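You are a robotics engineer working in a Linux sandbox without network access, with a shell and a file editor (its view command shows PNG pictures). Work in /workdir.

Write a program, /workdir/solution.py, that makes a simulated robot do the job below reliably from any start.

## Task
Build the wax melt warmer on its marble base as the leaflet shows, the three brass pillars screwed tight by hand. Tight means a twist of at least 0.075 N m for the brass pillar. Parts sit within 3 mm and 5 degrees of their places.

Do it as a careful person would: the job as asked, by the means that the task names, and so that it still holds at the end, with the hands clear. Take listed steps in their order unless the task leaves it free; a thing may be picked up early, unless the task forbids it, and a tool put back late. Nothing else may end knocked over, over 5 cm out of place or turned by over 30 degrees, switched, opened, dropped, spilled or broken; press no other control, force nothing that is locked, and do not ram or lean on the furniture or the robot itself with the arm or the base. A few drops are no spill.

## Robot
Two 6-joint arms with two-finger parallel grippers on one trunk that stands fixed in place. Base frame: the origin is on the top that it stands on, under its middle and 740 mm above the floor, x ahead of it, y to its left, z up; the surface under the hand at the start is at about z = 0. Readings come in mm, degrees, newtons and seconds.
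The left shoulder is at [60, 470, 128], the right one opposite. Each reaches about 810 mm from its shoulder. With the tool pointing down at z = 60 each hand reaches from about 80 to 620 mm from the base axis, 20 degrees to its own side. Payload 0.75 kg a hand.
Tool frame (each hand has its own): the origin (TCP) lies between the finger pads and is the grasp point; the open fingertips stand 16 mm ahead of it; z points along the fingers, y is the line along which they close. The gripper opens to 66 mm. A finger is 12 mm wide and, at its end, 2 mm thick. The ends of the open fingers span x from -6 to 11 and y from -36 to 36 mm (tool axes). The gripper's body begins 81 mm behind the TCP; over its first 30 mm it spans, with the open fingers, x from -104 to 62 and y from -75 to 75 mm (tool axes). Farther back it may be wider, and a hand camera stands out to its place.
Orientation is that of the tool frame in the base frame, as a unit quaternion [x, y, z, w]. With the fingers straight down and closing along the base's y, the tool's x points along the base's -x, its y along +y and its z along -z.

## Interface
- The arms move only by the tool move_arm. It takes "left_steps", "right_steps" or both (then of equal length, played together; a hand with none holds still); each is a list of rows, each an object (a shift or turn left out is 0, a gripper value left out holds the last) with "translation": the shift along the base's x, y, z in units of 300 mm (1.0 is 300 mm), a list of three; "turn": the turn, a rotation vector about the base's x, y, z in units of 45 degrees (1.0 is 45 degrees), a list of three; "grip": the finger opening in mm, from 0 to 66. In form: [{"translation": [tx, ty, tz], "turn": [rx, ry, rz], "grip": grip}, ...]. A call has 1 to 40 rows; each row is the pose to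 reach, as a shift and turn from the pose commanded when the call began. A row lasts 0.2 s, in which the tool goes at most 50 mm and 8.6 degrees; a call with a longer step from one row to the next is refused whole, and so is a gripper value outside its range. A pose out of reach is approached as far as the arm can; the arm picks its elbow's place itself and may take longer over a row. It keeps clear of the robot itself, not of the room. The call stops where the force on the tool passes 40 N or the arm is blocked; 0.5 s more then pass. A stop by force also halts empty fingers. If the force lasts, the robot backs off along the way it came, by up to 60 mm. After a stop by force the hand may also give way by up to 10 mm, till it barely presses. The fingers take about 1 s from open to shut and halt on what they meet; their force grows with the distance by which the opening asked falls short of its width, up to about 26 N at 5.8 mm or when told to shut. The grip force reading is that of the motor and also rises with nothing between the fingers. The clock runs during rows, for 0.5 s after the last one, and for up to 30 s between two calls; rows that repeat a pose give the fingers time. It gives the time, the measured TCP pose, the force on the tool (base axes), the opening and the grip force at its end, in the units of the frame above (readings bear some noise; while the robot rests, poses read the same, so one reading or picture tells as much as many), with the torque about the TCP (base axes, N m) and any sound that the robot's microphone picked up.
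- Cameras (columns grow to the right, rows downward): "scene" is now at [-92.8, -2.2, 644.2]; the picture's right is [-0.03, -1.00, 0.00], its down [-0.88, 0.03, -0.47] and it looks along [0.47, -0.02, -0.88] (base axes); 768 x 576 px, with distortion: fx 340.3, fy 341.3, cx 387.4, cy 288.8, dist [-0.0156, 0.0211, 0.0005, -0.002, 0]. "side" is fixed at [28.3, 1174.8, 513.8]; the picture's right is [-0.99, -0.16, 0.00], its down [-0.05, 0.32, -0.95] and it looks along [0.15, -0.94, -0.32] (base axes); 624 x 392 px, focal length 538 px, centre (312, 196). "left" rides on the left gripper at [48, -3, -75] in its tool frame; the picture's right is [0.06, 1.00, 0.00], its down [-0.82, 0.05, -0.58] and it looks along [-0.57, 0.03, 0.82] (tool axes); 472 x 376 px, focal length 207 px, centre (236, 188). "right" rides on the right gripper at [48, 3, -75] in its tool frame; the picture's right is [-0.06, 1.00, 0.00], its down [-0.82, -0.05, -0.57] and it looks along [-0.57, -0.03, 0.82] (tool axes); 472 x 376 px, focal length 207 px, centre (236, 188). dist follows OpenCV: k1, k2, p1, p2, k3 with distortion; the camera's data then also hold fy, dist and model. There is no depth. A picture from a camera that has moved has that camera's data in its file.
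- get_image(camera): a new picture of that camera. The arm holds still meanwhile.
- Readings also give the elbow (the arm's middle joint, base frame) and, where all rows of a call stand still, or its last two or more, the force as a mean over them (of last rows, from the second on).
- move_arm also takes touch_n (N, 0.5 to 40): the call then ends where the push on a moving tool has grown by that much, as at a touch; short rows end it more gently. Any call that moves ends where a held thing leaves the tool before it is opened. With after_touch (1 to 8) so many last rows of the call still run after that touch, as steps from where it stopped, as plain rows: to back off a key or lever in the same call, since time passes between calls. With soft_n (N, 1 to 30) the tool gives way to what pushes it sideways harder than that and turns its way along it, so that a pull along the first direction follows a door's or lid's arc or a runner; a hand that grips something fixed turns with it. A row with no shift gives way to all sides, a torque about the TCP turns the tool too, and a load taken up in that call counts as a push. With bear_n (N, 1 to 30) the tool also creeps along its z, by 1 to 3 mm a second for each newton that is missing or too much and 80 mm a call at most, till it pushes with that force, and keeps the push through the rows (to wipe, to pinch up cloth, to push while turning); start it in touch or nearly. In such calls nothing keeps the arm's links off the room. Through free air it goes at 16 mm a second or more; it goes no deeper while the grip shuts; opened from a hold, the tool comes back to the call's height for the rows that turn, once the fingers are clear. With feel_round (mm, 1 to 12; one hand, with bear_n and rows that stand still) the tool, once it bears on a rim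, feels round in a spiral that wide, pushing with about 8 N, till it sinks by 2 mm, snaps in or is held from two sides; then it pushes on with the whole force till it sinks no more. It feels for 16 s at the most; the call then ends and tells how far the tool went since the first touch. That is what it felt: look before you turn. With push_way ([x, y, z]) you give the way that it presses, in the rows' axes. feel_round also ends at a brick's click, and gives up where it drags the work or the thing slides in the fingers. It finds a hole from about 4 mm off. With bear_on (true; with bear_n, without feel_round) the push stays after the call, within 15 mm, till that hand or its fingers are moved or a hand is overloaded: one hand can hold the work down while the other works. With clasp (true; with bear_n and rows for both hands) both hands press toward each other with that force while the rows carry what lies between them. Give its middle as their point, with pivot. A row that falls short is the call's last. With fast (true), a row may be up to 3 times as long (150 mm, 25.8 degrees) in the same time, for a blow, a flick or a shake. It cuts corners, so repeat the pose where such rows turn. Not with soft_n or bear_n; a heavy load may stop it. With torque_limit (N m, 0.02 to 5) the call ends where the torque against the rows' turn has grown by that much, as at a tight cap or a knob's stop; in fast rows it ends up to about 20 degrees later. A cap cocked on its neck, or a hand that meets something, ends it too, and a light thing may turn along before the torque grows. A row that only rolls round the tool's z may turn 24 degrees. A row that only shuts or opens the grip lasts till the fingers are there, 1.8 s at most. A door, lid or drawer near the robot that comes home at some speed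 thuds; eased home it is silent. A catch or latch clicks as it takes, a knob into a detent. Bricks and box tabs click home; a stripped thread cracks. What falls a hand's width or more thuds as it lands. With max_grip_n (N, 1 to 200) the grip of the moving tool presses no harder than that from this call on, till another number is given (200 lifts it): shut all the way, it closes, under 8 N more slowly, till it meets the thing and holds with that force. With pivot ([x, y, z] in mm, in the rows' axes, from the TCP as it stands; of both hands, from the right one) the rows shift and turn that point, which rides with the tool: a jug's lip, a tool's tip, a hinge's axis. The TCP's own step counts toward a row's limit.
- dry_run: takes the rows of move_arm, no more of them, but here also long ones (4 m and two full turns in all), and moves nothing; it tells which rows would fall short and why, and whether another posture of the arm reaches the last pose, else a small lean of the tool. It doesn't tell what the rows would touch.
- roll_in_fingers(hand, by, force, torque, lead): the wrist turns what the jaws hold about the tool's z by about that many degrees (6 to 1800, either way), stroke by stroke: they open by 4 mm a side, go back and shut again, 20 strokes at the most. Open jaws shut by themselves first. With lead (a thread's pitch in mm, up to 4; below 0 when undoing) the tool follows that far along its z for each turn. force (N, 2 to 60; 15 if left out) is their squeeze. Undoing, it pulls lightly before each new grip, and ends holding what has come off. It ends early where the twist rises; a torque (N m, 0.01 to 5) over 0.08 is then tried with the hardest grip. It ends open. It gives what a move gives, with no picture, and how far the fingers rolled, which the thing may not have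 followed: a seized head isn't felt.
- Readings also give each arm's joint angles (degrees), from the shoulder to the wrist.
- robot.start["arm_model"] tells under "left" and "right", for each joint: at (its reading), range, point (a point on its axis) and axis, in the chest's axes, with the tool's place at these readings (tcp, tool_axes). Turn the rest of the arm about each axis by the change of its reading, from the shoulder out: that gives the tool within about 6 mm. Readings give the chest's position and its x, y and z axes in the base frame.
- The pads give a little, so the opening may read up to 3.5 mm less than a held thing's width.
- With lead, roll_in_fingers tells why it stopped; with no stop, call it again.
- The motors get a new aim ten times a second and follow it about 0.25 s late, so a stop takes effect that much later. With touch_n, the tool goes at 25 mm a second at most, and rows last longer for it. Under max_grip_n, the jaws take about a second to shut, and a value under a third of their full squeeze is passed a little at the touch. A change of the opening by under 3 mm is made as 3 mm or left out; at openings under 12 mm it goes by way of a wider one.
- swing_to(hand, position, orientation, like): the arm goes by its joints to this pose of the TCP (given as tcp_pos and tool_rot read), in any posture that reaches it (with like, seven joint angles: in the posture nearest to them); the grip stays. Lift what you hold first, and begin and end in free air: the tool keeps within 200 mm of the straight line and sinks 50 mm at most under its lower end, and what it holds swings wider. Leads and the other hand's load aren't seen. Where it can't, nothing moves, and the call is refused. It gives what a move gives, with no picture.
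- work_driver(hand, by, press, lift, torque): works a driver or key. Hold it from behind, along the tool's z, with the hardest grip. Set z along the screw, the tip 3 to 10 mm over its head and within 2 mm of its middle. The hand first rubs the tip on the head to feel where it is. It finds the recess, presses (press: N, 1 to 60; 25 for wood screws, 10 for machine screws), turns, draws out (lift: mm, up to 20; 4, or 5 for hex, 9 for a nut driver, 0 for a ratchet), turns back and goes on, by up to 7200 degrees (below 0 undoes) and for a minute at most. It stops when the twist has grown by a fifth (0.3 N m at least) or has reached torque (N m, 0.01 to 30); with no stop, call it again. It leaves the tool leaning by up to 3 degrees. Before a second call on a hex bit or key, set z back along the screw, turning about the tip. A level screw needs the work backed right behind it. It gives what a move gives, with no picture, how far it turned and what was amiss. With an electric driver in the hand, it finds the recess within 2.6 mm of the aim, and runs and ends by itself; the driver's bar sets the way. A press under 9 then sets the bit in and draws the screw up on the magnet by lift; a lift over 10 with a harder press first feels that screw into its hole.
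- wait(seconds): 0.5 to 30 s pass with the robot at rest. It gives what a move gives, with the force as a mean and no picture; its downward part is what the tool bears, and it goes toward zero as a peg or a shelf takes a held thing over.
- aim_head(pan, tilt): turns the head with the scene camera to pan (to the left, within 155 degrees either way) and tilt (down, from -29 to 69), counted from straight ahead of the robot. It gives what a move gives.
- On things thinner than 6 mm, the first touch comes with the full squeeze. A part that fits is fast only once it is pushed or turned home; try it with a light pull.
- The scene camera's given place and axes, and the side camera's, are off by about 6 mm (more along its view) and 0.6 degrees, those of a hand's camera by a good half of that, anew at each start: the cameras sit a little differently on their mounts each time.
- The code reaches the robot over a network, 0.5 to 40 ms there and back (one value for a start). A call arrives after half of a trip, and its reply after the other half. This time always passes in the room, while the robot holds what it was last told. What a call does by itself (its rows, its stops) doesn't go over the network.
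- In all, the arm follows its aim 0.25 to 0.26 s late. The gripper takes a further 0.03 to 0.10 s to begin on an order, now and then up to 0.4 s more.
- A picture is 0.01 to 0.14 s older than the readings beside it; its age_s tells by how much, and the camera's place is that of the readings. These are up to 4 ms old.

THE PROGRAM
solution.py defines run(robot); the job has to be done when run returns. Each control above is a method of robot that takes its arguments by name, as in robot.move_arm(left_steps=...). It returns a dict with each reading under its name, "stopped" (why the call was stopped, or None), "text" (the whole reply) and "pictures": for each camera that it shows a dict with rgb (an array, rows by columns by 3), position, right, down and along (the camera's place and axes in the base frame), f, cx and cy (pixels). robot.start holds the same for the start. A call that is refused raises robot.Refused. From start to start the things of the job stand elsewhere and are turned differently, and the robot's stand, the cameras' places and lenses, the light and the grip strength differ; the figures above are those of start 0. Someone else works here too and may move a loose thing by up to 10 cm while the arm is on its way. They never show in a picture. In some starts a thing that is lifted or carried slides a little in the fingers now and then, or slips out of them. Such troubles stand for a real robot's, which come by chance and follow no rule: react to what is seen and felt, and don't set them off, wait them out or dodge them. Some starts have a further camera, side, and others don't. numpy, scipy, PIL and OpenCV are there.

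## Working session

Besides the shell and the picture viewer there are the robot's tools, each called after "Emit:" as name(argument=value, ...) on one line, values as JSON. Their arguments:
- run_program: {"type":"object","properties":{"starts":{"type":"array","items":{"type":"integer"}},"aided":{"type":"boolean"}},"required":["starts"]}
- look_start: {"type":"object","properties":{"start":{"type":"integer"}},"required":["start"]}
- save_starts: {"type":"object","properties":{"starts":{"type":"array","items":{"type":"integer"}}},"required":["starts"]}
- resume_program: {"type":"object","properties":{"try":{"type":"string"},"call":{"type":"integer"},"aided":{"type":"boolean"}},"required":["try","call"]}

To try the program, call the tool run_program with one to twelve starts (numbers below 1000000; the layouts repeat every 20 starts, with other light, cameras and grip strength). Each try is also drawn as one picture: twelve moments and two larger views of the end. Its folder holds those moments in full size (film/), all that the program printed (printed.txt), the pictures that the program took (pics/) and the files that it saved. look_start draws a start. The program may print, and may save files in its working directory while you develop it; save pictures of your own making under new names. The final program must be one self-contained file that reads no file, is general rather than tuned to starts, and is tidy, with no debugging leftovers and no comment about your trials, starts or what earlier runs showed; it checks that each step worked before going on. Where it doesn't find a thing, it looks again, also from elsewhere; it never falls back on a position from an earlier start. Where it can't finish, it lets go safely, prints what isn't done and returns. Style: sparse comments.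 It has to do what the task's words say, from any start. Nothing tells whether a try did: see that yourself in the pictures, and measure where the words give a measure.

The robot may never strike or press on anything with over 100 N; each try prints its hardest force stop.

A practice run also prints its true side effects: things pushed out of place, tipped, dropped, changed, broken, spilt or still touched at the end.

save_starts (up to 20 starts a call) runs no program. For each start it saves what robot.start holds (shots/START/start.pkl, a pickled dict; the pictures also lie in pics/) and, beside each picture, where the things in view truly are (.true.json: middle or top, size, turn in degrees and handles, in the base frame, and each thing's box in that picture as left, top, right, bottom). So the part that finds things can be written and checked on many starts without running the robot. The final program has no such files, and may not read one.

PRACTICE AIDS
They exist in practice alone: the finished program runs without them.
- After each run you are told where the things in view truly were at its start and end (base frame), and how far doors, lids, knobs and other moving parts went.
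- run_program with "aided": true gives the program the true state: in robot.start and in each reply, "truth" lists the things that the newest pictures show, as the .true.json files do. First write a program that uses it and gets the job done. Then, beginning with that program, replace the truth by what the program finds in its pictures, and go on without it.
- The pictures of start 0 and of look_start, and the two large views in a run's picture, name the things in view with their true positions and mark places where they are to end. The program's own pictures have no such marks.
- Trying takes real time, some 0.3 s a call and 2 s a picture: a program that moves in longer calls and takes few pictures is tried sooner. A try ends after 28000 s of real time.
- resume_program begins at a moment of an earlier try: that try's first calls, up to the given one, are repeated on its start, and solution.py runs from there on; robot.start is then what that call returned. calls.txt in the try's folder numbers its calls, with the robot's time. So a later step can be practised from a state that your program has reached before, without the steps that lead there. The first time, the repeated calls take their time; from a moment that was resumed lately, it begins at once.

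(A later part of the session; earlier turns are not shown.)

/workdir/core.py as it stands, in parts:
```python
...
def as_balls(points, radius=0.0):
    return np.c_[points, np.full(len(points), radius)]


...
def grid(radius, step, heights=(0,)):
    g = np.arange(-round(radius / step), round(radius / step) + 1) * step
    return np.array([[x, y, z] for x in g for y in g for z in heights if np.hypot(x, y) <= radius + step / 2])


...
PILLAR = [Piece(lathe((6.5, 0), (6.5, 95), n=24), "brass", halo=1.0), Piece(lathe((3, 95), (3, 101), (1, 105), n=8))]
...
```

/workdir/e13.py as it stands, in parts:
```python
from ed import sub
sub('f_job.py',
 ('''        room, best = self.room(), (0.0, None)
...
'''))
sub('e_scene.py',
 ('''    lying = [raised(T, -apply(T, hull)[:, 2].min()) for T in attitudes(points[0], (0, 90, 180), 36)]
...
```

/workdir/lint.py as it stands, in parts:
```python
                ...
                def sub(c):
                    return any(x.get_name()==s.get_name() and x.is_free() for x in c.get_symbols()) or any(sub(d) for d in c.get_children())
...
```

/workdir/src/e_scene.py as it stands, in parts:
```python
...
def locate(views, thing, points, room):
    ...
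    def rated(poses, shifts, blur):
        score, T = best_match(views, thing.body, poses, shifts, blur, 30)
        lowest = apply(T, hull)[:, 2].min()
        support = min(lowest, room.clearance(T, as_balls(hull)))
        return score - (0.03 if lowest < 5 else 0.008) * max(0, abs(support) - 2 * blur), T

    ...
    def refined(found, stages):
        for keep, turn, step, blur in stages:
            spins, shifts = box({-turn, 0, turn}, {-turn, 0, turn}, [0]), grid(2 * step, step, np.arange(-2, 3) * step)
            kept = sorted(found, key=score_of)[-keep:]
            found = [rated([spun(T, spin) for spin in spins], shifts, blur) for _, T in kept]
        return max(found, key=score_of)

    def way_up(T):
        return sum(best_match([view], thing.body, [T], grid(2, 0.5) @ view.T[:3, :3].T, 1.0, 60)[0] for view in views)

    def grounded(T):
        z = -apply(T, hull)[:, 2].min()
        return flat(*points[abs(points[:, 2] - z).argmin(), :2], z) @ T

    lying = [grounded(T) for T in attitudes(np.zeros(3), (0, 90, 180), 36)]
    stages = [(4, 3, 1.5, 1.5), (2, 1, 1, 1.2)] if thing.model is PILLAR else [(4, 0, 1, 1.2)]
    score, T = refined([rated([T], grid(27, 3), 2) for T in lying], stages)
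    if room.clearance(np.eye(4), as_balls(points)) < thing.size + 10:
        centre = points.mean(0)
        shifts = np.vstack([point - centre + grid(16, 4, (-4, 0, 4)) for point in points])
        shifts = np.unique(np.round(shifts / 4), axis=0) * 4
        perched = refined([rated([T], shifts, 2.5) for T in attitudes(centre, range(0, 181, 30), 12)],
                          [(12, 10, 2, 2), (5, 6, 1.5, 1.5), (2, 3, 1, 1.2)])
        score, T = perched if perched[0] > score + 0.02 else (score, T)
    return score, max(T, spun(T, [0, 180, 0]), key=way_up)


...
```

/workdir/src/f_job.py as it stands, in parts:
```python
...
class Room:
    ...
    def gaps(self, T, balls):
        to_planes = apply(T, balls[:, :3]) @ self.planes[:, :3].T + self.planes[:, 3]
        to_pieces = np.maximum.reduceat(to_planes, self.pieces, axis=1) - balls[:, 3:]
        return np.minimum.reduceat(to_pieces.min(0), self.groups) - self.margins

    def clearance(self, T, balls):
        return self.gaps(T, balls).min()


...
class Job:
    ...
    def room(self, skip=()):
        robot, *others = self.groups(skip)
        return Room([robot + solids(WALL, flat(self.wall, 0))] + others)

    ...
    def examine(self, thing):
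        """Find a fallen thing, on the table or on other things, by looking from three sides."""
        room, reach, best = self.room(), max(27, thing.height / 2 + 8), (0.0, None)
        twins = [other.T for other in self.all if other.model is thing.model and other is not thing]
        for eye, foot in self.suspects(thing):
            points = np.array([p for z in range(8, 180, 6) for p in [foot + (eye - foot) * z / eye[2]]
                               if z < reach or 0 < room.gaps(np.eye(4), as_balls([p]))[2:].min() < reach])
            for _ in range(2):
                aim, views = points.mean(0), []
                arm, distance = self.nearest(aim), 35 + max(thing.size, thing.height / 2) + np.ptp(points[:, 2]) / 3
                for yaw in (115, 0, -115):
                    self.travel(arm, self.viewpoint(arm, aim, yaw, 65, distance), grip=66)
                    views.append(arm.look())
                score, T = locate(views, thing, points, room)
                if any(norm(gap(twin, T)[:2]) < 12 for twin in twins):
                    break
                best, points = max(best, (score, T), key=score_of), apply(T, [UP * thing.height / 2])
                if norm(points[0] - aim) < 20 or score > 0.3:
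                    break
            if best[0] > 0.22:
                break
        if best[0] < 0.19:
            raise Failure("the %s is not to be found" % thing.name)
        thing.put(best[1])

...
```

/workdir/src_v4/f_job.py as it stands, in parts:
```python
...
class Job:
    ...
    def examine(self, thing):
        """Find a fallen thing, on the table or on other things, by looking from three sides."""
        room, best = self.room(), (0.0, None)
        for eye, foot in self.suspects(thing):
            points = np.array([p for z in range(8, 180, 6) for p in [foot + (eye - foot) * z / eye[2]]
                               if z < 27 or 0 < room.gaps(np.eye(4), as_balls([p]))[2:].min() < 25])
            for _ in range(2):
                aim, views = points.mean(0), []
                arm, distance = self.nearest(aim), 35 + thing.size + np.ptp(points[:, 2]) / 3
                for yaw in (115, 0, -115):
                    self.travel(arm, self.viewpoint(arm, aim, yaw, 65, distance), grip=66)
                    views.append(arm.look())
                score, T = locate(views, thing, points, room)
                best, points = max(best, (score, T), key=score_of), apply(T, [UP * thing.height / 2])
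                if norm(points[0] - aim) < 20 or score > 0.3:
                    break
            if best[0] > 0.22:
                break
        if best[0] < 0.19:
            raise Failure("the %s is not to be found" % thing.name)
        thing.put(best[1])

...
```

```bash
cd /workdir && for s in 0 1 3 4; do echo "== $s"; grep -v "^left\|^right\|^chest\|^head\|^time\|^stops\|^      \|twist" runs/046_start$s/log.txt | sed -n '/CK 3/,$p' | sed 's/array//g' | cut -c1-150 | head -48; done
```

```text
== 0
CK 3 63
 pick t169 c73 f51 r brass pillar tilt 8 open 13.1 [ 0.7  0.   0.1 -0.   0.1 -0. ]
DROP pillar [303. -25.  82.] to go 53 tilt 0
  TROUBLE t178 c77 f51 dropped 0.0 [301.7 -21.1 195.1]
  EXAM 0 pillar 0.08 [390. -15.  12.] tilt 86 [(([-94.,  -8.,  93.]), 0), (([ -54., -144.,   47.]), 0), (([  -4., -139.,   47.]), 0)]
  EXAM 1 pillar 0.17 [374. -22.  23.] tilt 90 [(([-78.,  -1.,  82.]), 0), (([ -38., -137.,   36.]), 0), (([  12., -132.,   36.]), 0)]
  EXAM 2 pillar 0.21 [ 344. -162.   59.] tilt 3 [(([-48., 139.,  46.]), 0), (([-8.,  3.,  0.]), 0), (([42.,  8.,  0.]), 0)]
  EXAM 3 pillar 0.06 [ 308. -161.   30.] tilt 93 [(([-12., 138.,  76.]), 0), (([28.,  2., 29.]), 0), (([78.,  7., 29.]), 0)]
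  EXAM 4 pillar 0.11 [ 340. -160.   52.] tilt 176 [(([-44., 137.,  54.]), 0), (([-4.,  1.,  8.]), 0), (([46.,  6.,  8.]), 0)]
  EXAM 5 pillar 0.24 [301. -23.  88.] tilt 180 [(([-5.,  0., 17.]), 0), (([  35., -136.,  -29.]), 0), (([  85., -131.,  -29.]), 0)]
  EXAM 6 pillar 0.10 [275. -22.  52.] tilt 4 [(([20., -1., 54.]), 0), (([  61., -137.,    8.]), 0), (([ 111., -132.,    8.]), 0)]
  RIGHT 203 r tilts 50 40
  TROUBLE t392 c136 f51 the fingers missed the brass pillar 32.0 [301.2 -29.1 120.9]
  EXAM 7 pillar 0.19 [428. -31.  12.] tilt 86 [(([-21.,  -3.,   8.]), 108), (([ -92., -128.,   47.]), 0), (([ -42., -123.,   47.]), 0)]
  EXAM 8 pillar 0.07 [408. -47.   4.] tilt 93 [(([-1., 13., 16.]), 108), (([ -72., -112.,   55.]), 0), (([ -22., -107.,   55.]), 0)]
  EXAM 9 pillar 0.23 [ 345. -162.   58.] tilt 3 [(([ 62., 128., -38.]), 108), (([-9.,  3.,  1.]), 0), (([41.,  8.,  1.]), 0)]
  EXAM 10 pillar 0.10 [ 304. -148.   27.] tilt 108 [(([103., 114.,  -7.]), 108), (([ 32., -11.,  32.]), 0), (([82., -6., 32.]), 0)]
  EXAM 11 pillar 0.32 [340. -56.  28.] tilt 84 [(([67., 22., -8.]), 108), (([  -4., -103.,   31.]), 0), (([ 46., -98.,  31.]), 0)]
  RIGHT 107 r tilts 14 50
 pick t548 c182 f51 r brass pillar tilt 69 open 10.1 [ 0.3  0.  -0.6 -0.  -0.2 -0. ]
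  FOUND brass pillar [292.6 -72.1  41.2] True
  TROUBLE t550 c183 f51 stopped in row 5 (right hand): the held thing left the tool; the commanded pose is now the measured one 0.0 [357.3 -50.5 121. 
stopped in row 5 (right hand): the held thing left the tool; the commanded pose is now the measured one
  EXAM 12 pillar 0.19 [434. -17.  10.] tilt 93 [(([-34.,  -9.,  10.]), 109), (([ -98., -142.,   49.]), 0), (([ -48., -137.,   49.]), 0)]
  EXAM 13 pillar 0.17 [436. -12.  12.] tilt 93 [(([-36., -14.,   8.]), 109), (([-100., -147.,   47.]), 0), (([ -50., -142.,   47.]), 0)]
  EXAM 14 pillar 0.20 [ 345. -162.   61.] tilt 0 [(([ 55., 136., -41.]), 109), (([-9.,  3., -2.]), 0), (([41.,  8., -2.]), 0)]
  EXAM 15 pillar 0.09 [ 299. -161.   29.] tilt 87 [(([101., 135.,  -9.]), 109), (([37.,  2., 30.]), 0), (([87.,  7., 30.]), 0)]
  EXAM 16 pillar 0.14 [413. 157.  46.] tilt 79 [(([ -13., -183.,  -26.]), 109), (([ -77., -316.,   13.]), 0), (([ -27., -311.,   13.]), 0)]
  EXAM 17 pillar 0.15 [409. 181.  10.] tilt 90 [(([  -9., -207.,   10.]), 109), (([ -73., -340.,   49.]), 0), (([ -23., -335.,   49.]), 0)]
  EXAM 18 pillar 0.29 [389. -34.  23.] tilt 80 [(([11.,  8., -3.]), 109), (([ -53., -125.,   36.]), 0), (([  -3., -120.,   36.]), 0)]
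  EXAM 19 pillar 0.28 [388. -32.  25.] tilt 76 [(([12.,  6., -5.]), 109), (([ -52., -127.,   34.]), 0), (([  -2., -122.,   34.]), 0)]
  RIGHT 163 r tilts 14 40
 pick t809 c257 f51 r brass pillar tilt 66 open 12.5 [-2.1  0.   0.3  0.  -0.2 -0. ]
  FOUND brass pillar [434.1 -10.7  30.2] True
DROP pillar [381.   2. 103.] to go 44 tilt 0
  TROUBLE t819 c261 f51 dropped 0.0 [334.7  -5.  188.1]
  EXAM 20 pillar 0.14 [413. 157.  46.] tilt 79 [(([   9., -240.,  -39.]), 90), (([ -77., -316.,   13.]), 0), (([ -27., -311.,   13.]), 0)]
  EXAM 21 pillar 0.15 [409. 182.   9.] tilt 90 [(([  13., -265.,   -2.]), 90), (([ -73., -341.,   50.]), 0), (([ -23., -336.,   50.]), 0)]
  EXAM 22 pillar 0.24 [348.  -1.  22.] tilt 93 [(([ 74., -82., -15.]), 90), (([ -12., -158.,   37.]), 0), (([  38., -153.,   37.]), 0)]
  EXAM 23 pillar 0.26 [351.  -4.  24.] tilt 90 [(([ 71., -79., -17.]), 90), (([ -15., -155.,   35.]), 0), (([  35., -150.,   35.]), 0)]
  RIGHT 55 r tilts 50 40
  TROUBLE t962 c301 f51 the fingers missed the brass pillar 32.5 [359.9 -10.8  70.5]
  EXAM 24 pillar 0.15 [412. 156.  38.] tilt 99 [(([  10., -239.,  -31.]), 90), (([ -76., -315.,   21.]), 0), (([ -26., -310.,   21.]), 0)]
  EXAM 25 pillar 0.15 [408. 184.  10.] tilt 90 [(([  14., -267.,   -3.]), 90), (([ -72., -343.,   49.]), 0), (([ -22., -338.,   49.]), 0)]
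  EXAM 26 pillar 0.26 [341. -56.  27.] tilt 87 [(([ 81., -27., -20.]), 90), (([  -5., -103.,   32.]), 0), (([ 45., -98.,  32.]), 0)]
  EXAM 27 pillar 0.23 [340. -57.  24.] tilt 93 [(([ 82., -26., -17.]), 90), (([  -4., -102.,   35.]), 0), (([ 46., -97.,  35.]), 0)]
  RIGHT 139 r tilts 14 50
  TROUBLE t1103 c340 f51 the fingers missed the brass pillar 32.5 [357.4 -49.   76.1]
== 1
CK 3 67
 pick t176 c78 f53 l brass pillar tilt 8 open 13.0 [-0.1  0.  -2.6  0.  -0.1  0. ]
DROP pillar [344.  42.  66.] to go 43 tilt 0
  TROUBLE t184 c82 f53 dropped 0.0 [343.5  41.  178.2]
 seated False brass pillar 0.03 [ 1.7 -0.7  0.   0.1  0.3 -0. ]
 seated False brass pillar 0.00 [ 0.  0.  0. -0. -0. -0.]
  EXAM 0 pillar 0.27 [224. -72.   8.] tilt 91 [(([-5., 12., -1.]), 90), (([202.,  73.,  51.]), 0), (([251.,  66.,  51.]), 0)]
  EXAM 1 pillar 0.35 [218. -62.   8.] tilt 91 [(([ 1.,  2., -1.]), 90), (([208.,  63.,  51.]), 0), (([257.,  56.,  51.]), 0)]
  RIGHT 28 r tilts 40 50
 pick t297 c119 f77 r brass pillar tilt 51 open 13.0 [ 1.1  0.  -1.3 -0.   0.2 -0. ]
  FOUND brass pillar [194.7 -17.1  27.2] True
DROP pillar [193.   0. 125.] to go 132 tilt 0
  SOUND t303 c121 f77 {'heard': 'thud'}
  TROUBLE t306 c123 f77 dropped 0.0 [245.5 -49.4 173. ]
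  EXAM 2 pillar 0.28 [222.   7.   7.] tilt 90 [(([-10.,   5.,   0.]), 90), (([204.,  -6.,  52.]), 0), (([253., -13.,  52.]), 0)]
  EXAM 3 pillar 0.39 [208.  12.   5.] tilt 90 [(([ 4., -0.,  2.]), 90), (([218., -11.,  54.]), 0), (([267., -18.,  54.]), 0)]
  RIGHT 26 r tilts 50 40
 pick t394 c153 f77 r brass pillar tilt 40 open 13.0 [ 1.7  0.   0.1  0.   0.6 -0. ]
  FOUND brass pillar [160.4  36.   23.5] True
DROP pillar [219.  81. 108.] to go 77 tilt 0
  SOUND t402 c155 f77 {'heard': 'thud'}
  TROUBLE t405 c157 f77 dropped 0.0 [248.5  23.9 177.2]
  EXAM 4 pillar 0.12 [62.  2. 11.] tilt 86 [(([ 10., -31.,  -4.]), 90), (([364.,  -1.,  48.]), 0), (([413.,  -8.,  48.]), 0)]
  EXAM 5 pillar 0.07 [ 67. -17.  58.] tilt 175 [(([  5., -12., -51.]), 90), (([359.,  18.,   1.]), 0), (([408.,  11.,   1.]), 0)]
  EXAM 6 pillar 0.11 [ 85. -73.   6.] tilt 86 [(([-13.,  44.,   1.]), 90), (([341.,  74.,  53.]), 0), (([390.,  67.,  53.]), 0)]
  EXAM 7 pillar 0.15 [ 82. -62.   7.] tilt 91 [(([-10.,  33.,  -0.]), 90), (([344.,  63.,  52.]), 0), (([393.,  56.,  52.]), 0)]
  EXAM 8 pillar 0.20 [424.   1.  61.] tilt 0 [(([-352.,  -30.,  -54.]), 90), (([ 2.,  0., -2.]), 0), (([51., -7., -2.]), 0)]
  EXAM 9 pillar 0.05 [367.  33.  12.] tilt 93 [(([-295.,  -62.,   -5.]), 90), (([ 59., -32.,  47.]), 0), (([108., -39.,  47.]), 0)]
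  EXAM 10 pillar 0.09 [392.  33.  58.] tilt 178 [(([-320.,  -62.,  -50.]), 90), (([ 34., -32.,   2.]), 0), (([ 83., -39.,   2.]), 0)]
  EXAM 11 pillar 0.10 [ 256. -402.    9.] tilt 91 [(([-184.,  373.,   -2.]), 90), (([170., 403.,  50.]), 0), (([219., 396.,  50.]), 0)]
  EXAM 12 pillar 0.09 [ 256. -401.    8.] tilt 93 [(([-184.,  372.,   -1.]), 90), (([170., 402.,  51.]), 0), (([219., 395.,  51.]), 0)]
  EXAM 13 pillar 0.11 [62.  1. 11.] tilt 86 [(([ 10., -30.,  -4.]), 90), (([364.,  -0.,  48.]), 0), (([413.,  -7.,  48.]), 0)]
  EXAM 14 pillar 0.06 [ 62. -10.   3.] tilt 86 [(([ 10., -19.,   4.]), 90), (([364.,  11.,  56.]), 0), (([413.,   4.,  56.]), 0)]
  EXAM 15 pillar 0.10 [ 293. -340.   10.] tilt 93 [(([-221.,  311.,   -3.]), 90), (([133., 341.,  49.]), 0), (([182., 334.,  49.]), 0)]
  EXAM 16 pillar 0.10 [ 291. -338.   11.] tilt 93 [(([-219.,  309.,   -4.]), 90), (([135., 339.,  48.]), 0), (([184., 332.,  48.]), 0)]
FAILURE pillar 1 screwed tight the brass pillar is not to be found
  TROUBLE t836 c270 f77 None 65.6 [ 411.4 -285.6  199.3]
== 3
CK 3 68
 pick t182 c80 f53 l brass pillar tilt 22 open 13.0 [-0.7  0.   0.5  0.  -0.1  0. ]
DROP pillar [347.  72.  79.] to go 25 tilt 0
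  TROUBLE t192 c84 f53 dropped 0.0 [345.5  75.1 195.7]
 seated False brass pillar 0.57 [ 1.4  0.9 -0.   1.6 -1.  -0. ]
  FOUND brass pillar [347.1  92.9  21. ] marble base
  TROUBLE t208 c93 f60 the fingers missed the brass pillar 32.0 [348.1  87.7 136.1]
 seated True brass pillar 0.56 [ 0.9  0.1  0.1  1.7 -1.6 -0.1]
  FOUND brass pillar [346.7  92.7  20.9] marble base
  TROUBLE t224 c102 f65 the fingers missed the brass pillar 32.0 [350.8  89.  135.9]
 seated False brass pillar 0.50 [-1.4 -0.8  0.1 -2.1  3.2  0.1]
  EXAM 0 pillar 0.11 [ 280. -115.   32.] tilt 105 [(([ 53., 236.,  -6.]), 103), (([45., -9., 28.]), 0), (([ 95., -11.,  28.]), 0)]
  EXAM 1 pillar 0.24 [382.  76.  24.] tilt 90 [(([-49.,  45.,   1.]), 103), (([ -57., -200.,   35.]), 0), (([  -7., -202.,   35.]), 0)]
  EXAM 2 pillar 0.25 [382.  77.  21.] tilt 93 [(([-49.,  44.,   4.]), 103), (([ -57., -201.,   38.]), 0), (([  -7., -203.,   38.]), 0)]
FAILURE pillar 1 screwed tight the fallen brass pillar cannot be stood up
  TROUBLE t325 c131 f77 None 66.0 [445.8  93.  113. ]
== 4
CK 3 70
 pick t187 c81 f54 l brass pillar tilt 22 open 13.3 [-1.9  0.  -2.2  0.  -0.1 -0. ]
DROP pillar [447.  44.  62.] to go 48 tilt 0
  TROUBLE t196 c85 f54 dropped 0.0 [446.9  44.7 175.3]
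 seated False brass pillar 0.68 [-0.3 -0.9  0.8  1.5 -1.1  0. ]
  EXAM 0 pillar 0.20 [448.  44.  78.] tilt 4 [(([-10.,   4.,  -7.]), 0), (([ -40., -120.,  -19.]), 0), (([  10., -121.,  -19.]), 0)]
  EXAM 1 pillar 0.16 [448.  44.  58.] tilt 179 [(([-10.,   4.,  13.]), 0), (([ -40., -120.,    1.]), 0), (([  10., -121.,    1.]), 0)]
  EXAM 2 pillar 0.22 [417. -78.  60.] tilt 0 [(([ 21., 126.,  11.]), 0), (([-9.,  2., -1.]), 0), (([41.,  1., -1.]), 0)]
  EXAM 3 pillar 0.22 [447.  45.  58.] tilt 180 [(([-9.,  3., 14.]), 0), (([ -39., -121.,    2.]), 0), (([  11., -122.,    2.]), 0)]
  RIGHT 208 l tilts 50 40
 pick t334 c131 f66 l brass pillar tilt 50 open 12.9 [-0.   0.   0.3 -0.   0.2  0. ]
  FOUND brass pillar [450.6  46.2 125.4] True
FAILURE pillar 1 screwed tight the brass pillar is out of reach
  TROUBLE t334 c131 f66 None 12.9 [446.8  52.   70.9]
  TROUBLE t334 c131 f66 the brass pillar is out of reach 12.9 [446.8  52.   70.9]
  RIGHT 190 l tilts 49 40
```

```bash
cd /workdir && cat > e14.py <<'EOF'
from ed import sub
sub('f_job.py',
 ('''        room, reach, best = self.room(), max(27, thing.height / 2 + 8), (0.0, None)
''', '''        room, best = self.room(), (0.0, None)
'''),
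 ('''if z < reach or 0 < room.gaps(np.eye(4), as_balls([p]))[2:].min() < reach])''',
  '''if z < 27 or 0 < room.gaps(np.eye(4), as_balls([p]))[2:].min() < 25])'''))
sub('e_scene.py',
 ('''    stages = [(4, 3, 1.5, 1.5), (2, 1, 1, 1.2)] if thing.model is PILLAR else [(4, 0, 1, 1.2)]
    score, T = refined([rated([T], grid(27, 3), 2) for T in lying], stages)
    if room.clearance(np.eye(4), as_balls(points)) < thing.size + 10:
''', '''    slender = thing.model is PILLAR  # and not to be told from the base's brass where it lies on it
    stages = [(4, 3, 1.5, 1.5), (2, 1, 1, 1.2)] if slender else [(4, 0, 1, 1.2)]
    score, T = refined([rated([T], grid(27, 3), 2) for T in lying], stages)
    if not slender and room.clearance(np.eye(4), as_balls(points)) < thing.size + 10:
'''))
EOF
python3 e14.py
sed -i 's/^DROPS = .*/DROPS = dict(holder=1, light=1, plate=1, dish=1, wax=1, pillar=1)/; s/^LAST = .*/LAST = 12/' xdrop.py
./build.sh dbg.py xdrop.py; python3 lint.py | grep -v "unused local\|in top"
grep -h "seated True brass pillar" runs/0{29,30,37,43}_start*/log.txt | awk '{print $5}' | sort | uniq -c | tr '\n' ' '
```

```text
stored never loaded set()
self loads never stored set()
max line 120
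      1 0.71       1 0.72       2 0.73       2 0.74       3 0.75       2 0.76       2 0.77       3 0.78       4 0.79       2 0.80       8 0.81       4 0.82       2 0.83       4 0.84       6 0.85       3 0.86       5 0.87       7 0.88       3 0.89       7 0.90      17 0.91       9 0.92      14 0.94       3 0.96      19 0.97       1 0.98       7 1.00 
```

Emit:
run_program(starts=[2,5,6,7], aided=true)

```text
start 2: the program ran to its end; ended at 627 s after 220 calls; force stops 0; side effects: none; picture: runs/047_start2/film.png
truly, at the start (base frame, mm): marble warmer base middle [360.0, -58.0, 15.0], turned -178.0 degrees; teal tealight holder middle [195.0, 305.0, 13.0], turned -130.0 degrees; red night light middle [417.0, 195.0, 11.0], turned -94.0 degrees; amber pane middle [235.0, 109.0, 48.0], turned -101.0 degrees; amber pane middle [284.0, 99.0, 48.0], turned -101.0 degrees; amber pane middle [333.0, 90.0, 48.0], turned -101.0 degrees; black top plate middle [291.0, -355.0, 9.0], turned -83.0 degrees; white melt dish middle [459.0, -275.0, 11.0], turned 163.0 degrees; purple wax melt middle [467.0, 287.0, 10.0], turned 132.0 degrees; brass pillar middle [284.0, -172.0, 59.0], turned -96.0 degrees; brass pillar middle [333.0, -177.0, 59.0], turned -96.0 degrees; brass pillar middle [383.0, -182.0, 59.0], turned -96.0 degrees; pane stand middle [284.0, 99.0, 12.0], turned -101.0 degrees; medium mould tube middle [373.0, -480.0, 40.0], turned -90.0 degrees; slim mould tube middle [468.0, -480.0, 50.0], turned -90.0 degrees; wide mould tube middle [278.0, -480.0, 31.0], turned -90.0 degrees
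truly, at the end (base frame, mm): marble warmer base middle [360.0, -58.0, 15.0], turned -178.0 degrees; teal tealight holder middle [360.0, -57.0, 31.0], turned 165.0 degrees; red night light middle [360.0, -57.0, 48.0], turned -92.0 degrees; amber pane middle [235.0, 109.0, 48.0], turned -101.0 degrees; amber pane middle [284.0, 99.0, 48.0], turned -101.0 degrees; amber pane middle [333.0, 90.0, 48.0], turned -101.0 degrees; black top plate middle [291.0, -355.0, 9.0], turned -83.0 degrees; white melt dish middle [459.0, -275.0, 11.0], turned 163.0 degrees; purple wax melt middle [467.0, 287.0, 10.0], turned 132.0 degrees; brass pillar middle [504.0, -117.0, 7.0], turned 175.0 degrees; brass pillar middle [333.0, -177.0, 59.0], turned -96.0 degrees; brass pillar middle [383.0, -182.0, 59.0], turned -96.0 degrees; wide mould tube middle [278.0, -480.0, 31.0], turned -90.0 degrees; medium mould tube middle [373.0, -480.0, 40.0], turned -90.0 degrees; yellow mould foot middle [278.0, -570.0, 10.0], turned -90.0 degrees; slim mould tube middle [468.0, -480.0, 50.0], turned -90.0 degrees
FAILURE pillar 1 screwed tight the brass pillar is not to be found
hol lig []

start 5: the program ran to its end; ended at 497 s after 185 calls; force stops 0; side effects: none; picture: runs/047_start5/film.png
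truly, at the start (base frame, mm): marble warmer base middle [280.0, 33.0, 15.0], turned -88.0 degrees; teal tealight holder middle [244.0, 417.0, 13.0], turned 80.0 degrees; red night light middle [506.0, 315.0, 11.0], turned -78.0 degrees; amber pane middle [230.0, 172.0, 48.0], turned -79.0 degrees; amber pane middle [279.0, 181.0, 48.0], turned -79.0 degrees; amber pane middle [328.0, 191.0, 48.0], turned -79.0 degrees; black top plate middle [306.0, -227.0, 9.0], turned 107.0 degrees; white melt dish middle [444.0, -222.0, 11.0], turned 105.0 degrees; purple wax melt middle [415.0, 212.0, 10.0], turned -27.0 degrees; brass pillar middle [341.0, -93.0, 59.0], turned -88.0 degrees; brass pillar middle [391.0, -92.0, 59.0], turned -88.0 degrees; brass pillar middle [441.0, -90.0, 59.0], turned -88.0 degrees; pillar block middle [391.0, -92.0, 11.0], turned -88.0 degrees; pane stand middle [279.0, 181.0, 12.0], turned -79.0 degrees; warmer leaflet middle [597.0, 3.0, 133.0], turned -91.0 degrees; medium mould tube middle [323.0, -380.0, 40.0], turned -90.0 degrees
truly, at the end (base frame, mm): marble warmer base middle [280.0, 33.0, 15.0], turned -88.0 degrees; teal tealight holder middle [280.0, 32.0, 31.0], turned -149.0 degrees; red night light middle [280.0, 32.0, 48.0], turned -115.0 degrees; amber pane middle [230.0, 175.0, 48.0], turned -79.0 degrees; amber pane middle [279.0, 184.0, 48.0], turned -79.0 degrees; amber pane middle [328.0, 193.0, 48.0], turned -79.0 degrees; black top plate middle [306.0, -227.0, 9.0], turned 107.0 degrees; white melt dish middle [444.0, -222.0, 11.0], turned 105.0 degrees; purple wax melt middle [415.0, 212.0, 10.0], turned -27.0 degrees; brass pillar middle [276.0, 101.0, 32.0], turned 75.0 degrees; brass pillar middle [391.0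, -92.0, 59.0], turned -88.0 degrees; brass pillar middle [441.0, -90.0, 59.0], turned -88.0 degrees; medium mould tube middle [323.0, -380.0, 40.0], turned -90.0 degrees; red mould foot middle [323.0, -470.0, 10.0], turned -90.0 degrees; wide mould tube middle [228.0, -380.0, 31.0], turned -90.0 degrees; yellow mould foot middle [228.0, -470.0, 10.0], turned -90.0 degrees
FAILURE pillar 1 screwed tight the brass pillar is not to be found
hol lig []

start 6: the program ran to its end; ended at 823 s after 263 calls; force stops 0; side effects: none; picture: runs/047_start6/film.png
truly, at the start (base frame, mm): marble warmer base middle [344.0, 127.0, 15.0], turned -80.0 degrees; teal tealight holder middle [191.0, 368.0, 13.0], turned -70.0 degrees; red night light middle [214.0, 455.0, 11.0], turned 174.0 degrees; amber pane middle [327.0, 331.0, 48.0], turned -102.0 degrees; amber pane middle [376.0, 321.0, 48.0], turned -102.0 degrees; amber pane middle [425.0, 311.0, 48.0], turned -102.0 degrees; black top plate middle [241.0, -146.0, 9.0], turned -94.0 degrees; white melt dish middle [560.0, -156.0, 11.0], turned -121.0 degrees; purple wax melt middle [391.0, 465.0, 10.0], turned 39.0 degrees; brass pillar middle [254.0, -14.0, 59.0], turned -88.0 degrees; brass pillar middle [304.0, -12.0, 59.0], turned -88.0 degrees; brass pillar middle [354.0, -11.0, 59.0], turned -88.0 degrees; pane stand middle [376.0, 321.0, 12.0], turned -102.0 degrees; pillar block middle [304.0, -12.0, 11.0], turned -88.0 degrees; warmer leaflet middle [620.0, 127.0, 133.0], turned -84.0 degrees; wide mould tube middle [278.0, -280.0, 31.0], turned -90.0 degrees
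truly, at the end (base frame, mm): marble warmer base middle [344.0, 127.0, 15.0], turned -80.0 degrees; teal tealight holder middle [344.0, 127.0, 31.0], turned 12.0 degrees; red night light middle [343.0, 126.0, 48.0], turned -179.0 degrees; amber pane middle [327.0, 331.0, 48.0], turned -102.0 degrees; amber pane middle [376.0, 321.0, 48.0], turned -102.0 degrees; amber pane middle [425.0, 311.0, 48.0], turned -102.0 degrees; black top plate middle [241.0, -146.0, 9.0], turned -94.0 degrees; white melt dish middle [560.0, -156.0, 11.0], turned -121.0 degrees; purple wax melt middle [391.0, 465.0, 10.0], turned 39.0 degrees; brass pillar middle [346.0, 45.0, 25.0], turned 139.0 degrees; brass pillar middle [304.0, -12.0, 59.0], turned -88.0 degrees; brass pillar middle [354.0, -11.0, 59.0], turned -88.0 degrees; yellow mould foot middle [278.0, -370.0, 10.0], turned -90.0 degrees; red mould foot middle [373.0, -370.0, 10.0], turned -90.0 degrees; wide mould tube middle [278.0, -280.0, 31.0], turned -90.0 degrees; medium mould tube middle [373.0, -280.0, 40.0], turned -90.0 degrees
FAILURE pillar 1 screwed tight the brass pillar is not to be found
hol lig []

start 7: the program ran to its end; ended at 1089 s after 337 calls; force stops 0; side effects: none; picture: runs/047_start7/film.png
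truly, at the start (base frame, mm): marble warmer base middle [367.0, 24.0, 15.0], turned -173.0 degrees; teal tealight holder middle [269.0, 346.0, 13.0], turned -144.0 degrees; red night light middle [575.0, 354.0, 11.0], turned -142.0 degrees; amber pane middle [268.0, 230.0, 48.0], turned -98.0 degrees; amber pane middle [318.0, 224.0, 48.0], turned -98.0 degrees; amber pane middle [367.0, 217.0, 48.0], turned -98.0 degrees; black top plate middle [139.0, -5.0, 9.0], turned -4.0 degrees; white melt dish middle [236.0, -172.0, 11.0], turned 155.0 degrees; purple wax melt middle [446.0, 243.0, 10.0], turned -121.0 degrees; brass pillar middle [387.0, -116.0, 59.0], turned -108.0 degrees; brass pillar middle [435.0, -132.0, 59.0], turned -108.0 degrees; brass pillar middle [482.0, -148.0, 59.0], turned -108.0 degrees; pane stand middle [318.0, 224.0, 12.0], turned -98.0 degrees; pillar block middle [435.0, -132.0, 11.0], turned -108.0 degrees; medium mould tube middle [373.0, -380.0, 40.0], turned -90.0 degrees; warmer leaflet middle [637.0, 78.0, 133.0], turned -88.0 degrees
truly, at the end (base frame, mm): marble warmer base middle [369.0, 22.0, 15.0], turned -174.0 degrees; teal tealight holder middle [369.0, 22.0, 31.0], turned -52.0 degrees; red night light middle [369.0, 22.0, 48.0], turned -8.0 degrees; amber pane middle [268.0, 230.0, 48.0], turned -97.0 degrees; amber pane middle [316.0, 224.0, 48.0], turned -98.0 degrees; amber pane middle [369.0, 217.0, 48.0], turned -98.0 degrees; black top plate middle [139.0, -5.0, 9.0], turned -4.0 degrees; white melt dish middle [236.0, -172.0, 11.0], turned 155.0 degrees; purple wax melt middle [446.0, 243.0, 10.0], turned -121.0 degrees; brass pillar middle [278.0, -55.0, 7.0], turned -180.0 degrees; brass pillar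 middle [434.0, -132.0, 59.0], turned -108.0 degrees; brass pillar middle [482.0, -148.0, 59.0], turned -108.0 degrees; yellow mould foot middle [278.0, -470.0, 10.0], turned -90.0 degrees; wide mould tube middle [278.0, -380.0, 31.0], turned -90.0 degrees; medium mould tube middle [373.0, -380.0, 40.0], turned -90.0 degrees; red mould foot middle [373.0, -470.0, 10.0], turned -90.0 degrees
FAILURE pillar 1 screwed tight the brass pillar is out of reach
hol lig []
```

```bash
cd /workdir && for s in 2 5 6 7; do echo "== $s"; grep -v "^left\|^right\|^chest\|^head\|^time\|^stops\|^      \|twist\|^   down\|^CK" runs/047_start$s/log.txt | sed 's/array//g; s/), (([^]]*]), 0), (([^]]*]), 0)//' | cut -c1-120 | head -40; done
```

```text
== 2
[([ 1.5, -0.4,  1.1, -2.8, -0.6,  1. ]), ([-0.9,  0.1, -0.1,  2.5, -0.5, -3.1])] [14.4 -5.4  0. ] []
  TROUBLE t102 c33 f25 the teal holder has moved 66.0 [206.1 296.6  68.4]
 pick t112 c39 f28 l teal holder tilt 15 open 45.0 [ 0.1 -0.   0.1 -0.1 -0.1 -0.5]
DROP holder [357. -27. 112.] to go 30 tilt 0
  TROUBLE t122 c43 f28 dropped 0.0 [357.1 -29.7 175.6]
  EXAM 0 holder 0.37 [370. -56.  40.] tilt 87 [(([-4., -1.,  0.]), 90)]
  RIGHT 38 r tilts 40 40
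 pick t176 c60 f28 r teal holder tilt 47 open 44.9 [-0.6 -0.1 -1.1  0.2 -0.1  0.2]
  RIGHT 23 r tilts 39 40
  EXAM 1 holder 0.43 [ 159. -122.   12.] tilt 0 [(([-5., -0.,  1.]), 0)]
  FOUND teal holder [ 158.6 -121.6    0. ] False
 pick t235 c79 f31 r teal holder tilt 0 open 44.9 [-0.4  0.  -0.6 -0.  -0.1 -0.1]
  SLID t241 c81 f34 teal holder [-2.1 -0.3  6.3 -0.   0.2 -0. ]
 place t246 c85 f39 teal holder
 seated True teal holder 0.91 [-1.   0.5  1.3  0.7  0.7 -0. ]
 pick t271 c99 f45 l night light tilt 15 open 36.9 [ 0.5  0.   0.2 -0.1  0.2 -0.2]
DROP light [417. 171.  73.] to go 233 tilt 0
  TROUBLE t279 c103 f45 dropped 0.0 [416.8 170.7 134.3]
  EXAM 2 light 0.26 [419. 169.   9.] tilt 0 [(([-2., -1.,  2.]), 0)]
  EXAM 3 light 0.26 [418. 170.   7.] tilt 0 [(([-1., -2.,  4.]), 0)]
  FOUND night light [417.6 169.8   0. ] False
 pick t350 c125 f48 l night light tilt 15 open 37.0 [-1.8  0.  -1.6 -0.1 -0.1 -0.3]
 place t363 c132 f56 night light
 seated True night light 1.00 [-0.2  0.9  0.7  1.2  1.2 -0. ]
 pick t390 c147 f62 r brass pillar tilt 8 open 13.0 [-0.3  0.  -0.2 -0.  -0.  -0. ]
DROP pillar [373. -71.  82.] to go 57 tilt 0
  TROUBLE t399 c151 f62 dropped 0.0 [375.9 -68.1 196.8]
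  EXAM 4 pillar 0.02 [335. -20.  54.] tilt 1 [(([169., -97., -48.]), 90]
  EXAM 5 pillar 0.07 [321.   7.  12.] tilt 91 [(([ 183., -124.,   -5.]), 90]
  EXAM 6 pillar 0.01 [408. -68.  12.] tilt 91 [(([ 96., -49.,  -5.]), 90]
  EXAM 7 pillar 0.02 [411. -49.  50.] tilt 4 [(([ 93., -68., -42.]), 90]
  EXAM 8 pillar 0.18 [ 337. -177.   58.] tilt 0 [(([167.,  60., -50.]), 90]
  EXAM 9 pillar -0.02 [ 296. -166.   54.] tilt 4 [(([208.,  49., -46.]), 90]
  EXAM 10 pillar 0.07 [ 311. -146.   56.] tilt 176 [(([193.,  29., -50.]), 90]
FAILURE pillar 1 screwed tight the brass pillar is not to be found
  TROUBLE t624 c219 f62 None 66.0 [ 411.7 -285.7  200.6]
== 5
[([-0.9,  0.5, -0.3,  2.5, -1.5,  1.1]), ([ 0.4,  0.3,  0.2, -1.8, -1.2,  0. ])] [ 5.4 -3.1  0. ] []
 pick t111 c39 f26 l teal holder tilt 0 open 45.1 [ 1.  -0.  -0.3  0.1  0.3 -0.2]
DROP holder [310.  86. 115.] to go 59 tilt 0
  SOUND t118 c41 f26 {'heard': 'thud'}
  TROUBLE t122 c43 f26 dropped 0.0 [310.8  82.5 175.6]
  EXAM 0 holder 0.40 [378. 130.  11.] tilt 0 [(([-6.,  0.,  2.]), 0)]
  FOUND teal holder [377.8 129.6   0. ] False
 pick t166 c58 f29 l teal holder tilt 0 open 45.1 [-0.2  0.1 -0.5 -0.1  0.2  0.2]
 place t177 c64 f37 teal holder
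 seated True teal holder 0.93 [ 0.2 -0.1 -0.3  0.2 -0.7  0. ]
 pick t202 c77 f42 l night light tilt 0 open 36.8 [ 0.5  0.   0.  -0.1  0.1 -0.1]
DROP light [410. 134.  61.] to go 162 tilt 0
  TROUBLE t211 c81 f42 dropped 0.0 [412.3 131.3 124. ]
  EXAM 1 light 0.28 [413. 133.   8.] tilt 0 [(([-7.,  1.,  3.]), 0)]
  FOUND night light [412.8 132.6   0. ] False
 pick t255 c97 f45 l night light tilt 0 open 36.8 [ 0.2  0.  -0.3 -0.   0.2  0.1]
 place t268 c105 f53 night light
 seated True night light 1.00 [ 0.  -0.2 -0.3  0.6  1.5 -0. ]
 pick t293 c118 f58 r brass pillar tilt 15 open 12.9 [-0.2  0.  -0.4 -0.  -0.4  0. ]
DROP pillar [287.  34.  81.] to go 54 tilt 0
  TROUBLE t302 c122 f58 dropped 0.0 [287.4  36.2 192. ]
  EXAM 2 pillar 0.04 [292. 198.   8.] tilt 93 [(([-16., -97.,  24.]), 113]
  EXAM 3 pillar 0.13 [294. 181.  11.] tilt 86 [(([-18., -80.,  21.]), 113]
  EXAM 4 pillar 0.09 [231. 198.  58.] tilt 174 [(([ 45., -97., -26.]), 113]
  EXAM 5 pillar -0.01 [329. 216.  48.] tilt 3 [(([ -53., -115.,  -16.]), 113]
  EXAM 6 pillar 0.13 [342. 198.  11.] tilt 88 [(([-66., -97.,  21.]), 113]
  EXAM 7 pillar 0.16 [396. -95.  58.] tilt 1 [(([-120.,  196.,  -26.]), 113]
FAILURE pillar 1 screwed tight the brass pillar is not to be found
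  TROUBLE t494 c184 f58 None 65.8 [ 410.4 -286.   199.9]
== 6
[([ 0.3, -0.3,  0.8, -1. , -1. , -0.9]), ([-0.7, -0.6,  1.1,  1. ,  0.1, -2.1])] [-3.4 -2.3  0. ] []
 pick t115 c37 f25 l teal holder tilt 0 open 45.0 [ 0.7 -0.   0.4  0.   0.4 -0.1]
DROP holder [330. 165. 113.] to go 41 tilt 0
  TROUBLE t125 c41 f25 dropped 0.0 [332.3 161.8 175.3]
  EXAM 0 holder 0.43 [327. 161.  40.] tilt 17 [(([-1.,  1.,  2.]), 16)]
  RIGHT 21 l tilts 14 0
 pick t170 c56 f25 l teal holder tilt 3 open 45.3 [ 0.2 -0.5 -0.4  0.4  0.1 -0.2]
  RIGHT 15 l tilts 15 0
  EXAM 1 holder 0.41 [160. 119.  12.] tilt 0 [(([1., 0., 1.]), 0)]
  FOUND teal holder [160.4 118.8   0. ] False
 pick t229 c74 f28 l teal holder tilt 0 open 45.0 [ 0.1  0.  -0.3 -0.1 -0.1 -0.3]
 place t240 c80 f36 teal holder
 seated True teal holder 0.99 [ 0.1 -0.4  0.4  0.3  0.4  0. ]
 pick t261 c91 f41 l night light tilt 0 open 37.0 [ 0.2  0.  -0.3 -0.   0.1  0.1]
DROP light [349. 168. 116.] to go 42 tilt 0
  SOUND t268 c93 f41 {'heard': 'thud'}
  TROUBLE t272 c95 f41 dropped 0.0 [350.3 166.4 175.4]
  EXAM 2 light 0.33 [348. 168.  38.] tilt 3 [(([0., 1., 4.]), 0)]
  RIGHT 14 l tilts 0 0
 pick t320 c110 f41 l night light tilt 3 open 37.0 [-1.5  0.  -2.  -0.2 -0.1 -0.2]
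  RIGHT 7 l tilts 0 0
  EXAM 3 light 0.28 [160. 119.   8.] tilt 0 [(([0., 0., 3.]), 0)]
  FOUND night light [159.8 118.8   0. ] False
 pick t380 c128 f44 l night light tilt 0 open 37.0 [-0.7 -0.1 -1.7  0.2 -0.1 -0.2]
 place t391 c134 f52 night light
 seated True night light 0.98 [-1.  -0.3  0.5  0.3  0.9  0. ]
 pick t419 c148 f58 l brass pillar tilt 0 open 12.9 [0.3 0.  0.4 0.  0.1 0. ]
DROP pillar [372.  98. 120.] to go 45 tilt 0
  SOUND t424 c150 f58 {'heard': 'thud'}
  TROUBLE t428 c152 f58 dropped 0.0 [375.4  96.  234.9]
 seated False brass pillar 0.38 [-0.4  0.4 -0.8 -3.9  1.4 -0. ]
  EXAM 4 pillar 0.22 [305. -13.  56.] tilt 1 [(([ 41.,  58., -32.]), 90]
  EXAM 5 pillar 0.08 [386.  63.  12.] tilt 93 [(([-40., -18.,  13.]), 90]
  EXAM 6 pillar 0.09 [360.  45.  11.] tilt 93 [(([-14.,   0.,  14.]), 90]
  EXAM 7 pillar -0.04 [248. -34.   3.] tilt 88 [(([98., 79., 22.]), 90]
  EXAM 8 pillar 0.03 [241. -66.   7.] tilt 86 [(([105., 111.,  18.]), 90]
  EXAM 9 pillar 0.26 [305. -15.  58.] tilt 0 [(([ 41.,  60., -32.]), 90]
  EXAM 10 pillar 0.10 [ 251. -401.    9.] tilt 93 [(([ 95., 446.,  16.]), 90]
  EXAM 11 pillar 0.08 [ 279. -399.    9.] tilt 88 [(([ 67., 444.,  16.]), 90]
  EXAM 12 pillar 0.12 [334.  22.  56.] tilt 176 [(([ 12.,  23., -30.]), 90]
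== 7
[([ 0.4, -0.1,  0.3, -1.3, -0.9,  1.5]), ([-2.1,  0.2, -0.3,  3.8,  2.5,  2.2])] [19.7  3.1  0. ] []
 pick t114 c40 f26 l teal holder tilt 0 open 44.8 [-1.  -0.   0.1  0.   0.1  0.1]
DROP holder [330. 249. 113.] to go 229 tilt 0
  TROUBLE t123 c44 f26 dropped 0.0 [330.9 247.  175.7]
  EXAM 0 holder 0.35 [347. 258.  34.] tilt 86 [(([-3.,  3., -0.]), 90)]
  RIGHT 170 l tilts 0 40
 pick t161 c60 f26 l teal holder tilt 86 open 46.0 [ 1.2  0.1 -1.7 -0.4  0.2 -0.3]
  RIGHT 100 l tilts 0 40
  EXAM 1 holder 0.41 [168. 140.  12.] tilt 0 [(([-3.,  0.,  1.]), 0)]
  FOUND teal holder [167.7 139.7   0. ] False
 pick t223 c79 f29 l teal holder tilt 0 open 44.8 [-0.2  0.1 -1.7 -0.1  0.  -0.1]
 place t235 c85 f37 teal holder
 seated True teal holder 1.00 [ 0.4  0.1  1.3  0.5 -0.5  0. ]
 pick t262 c99 f43 l night light tilt 0 open 37.0 [ 0.2  0.   0.  -0.  -0.1 -0.1]
DROP light [395.  43. 115.] to go 32 tilt 0
  TROUBLE t273 c103 f43 dropped 0.0 [397.2  39.9 171.4]
  EXAM 2 light 0.30 [369.  22.  41.] tilt 168 [(([26., 23., -1.]), 73)]
  RIGHT 205 r tilts 50 40
  TROUBLE t334 c122 f43 the fingers missed the night light 55.7 [360.5  17.6  94. ]
  EXAM 3 light 0.30 [369.  22.  41.] tilt 168 [(([26., 22., -1.]), 72)]
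  EXAM 4 light 0.26 [367.  18.  38.] tilt 168 [(([28., 26.,  2.]), 72)]
  RIGHT 205 r tilts 50 40
  TROUBLE t427 c146 f43 the fingers missed the night light 55.7 [358.   17.8  89.3]
  EXAM 5 light 0.29 [388.  28.  53.] tilt 172 [(([  7.,  17., -12.]), 74)]
  EXAM 6 light 0.29 [386.  28.  53.] tilt 169 [(([  9.,  17., -12.]), 74)]
  RIGHT 185 l tilts 50 40
  TROUBLE t528 c171 f43 the fingers missed the night light 56.0 [376.7  28.6 104.4]
  EXAM 7 light 0.30 [389.  27.  53.] tilt 170 [(([  8.,  16., -13.]), 73)]
  RIGHT 189 r tilts 50 40
  TROUBLE t592 c188 f43 the fingers missed the night light 56.0 [377.9  16.4  98.4]
  EXAM 8 light 0.30 [389.  27.  53.] tilt 172 [(([  8.,  16., -13.]), 73)]
  RIGHT 194 l tilts 50 40
  TROUBLE t656 c206 f43 the fingers missed the night light 56.0 [379.1  27.  108.9]
  EXAM 9 light 0.30 [389.  27.  54.] tilt 169 [(([  8.,  16., -14.]), 73)]
  EXAM 10 light 0.32 [389.  25.  54.] tilt 152 [(([  8.,  18., -14.]), 73)]
  RIGHT 149 l tilts 50 40
  TROUBLE t751 c229 f43 the fingers missed the night light 56.2 [385.2  21.  117.5]
  EXAM 11 light 0.32 [401.  43.  41.] tilt 50 [(([-3.,  1.,  0.]), 60)]
  RIGHT 22 l tilts 50 0
 pick t800 c243 f43 l night light tilt 0 open 37.4 [-1.7  0.1 -2.2 -0.2  0.2  0.1]
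```

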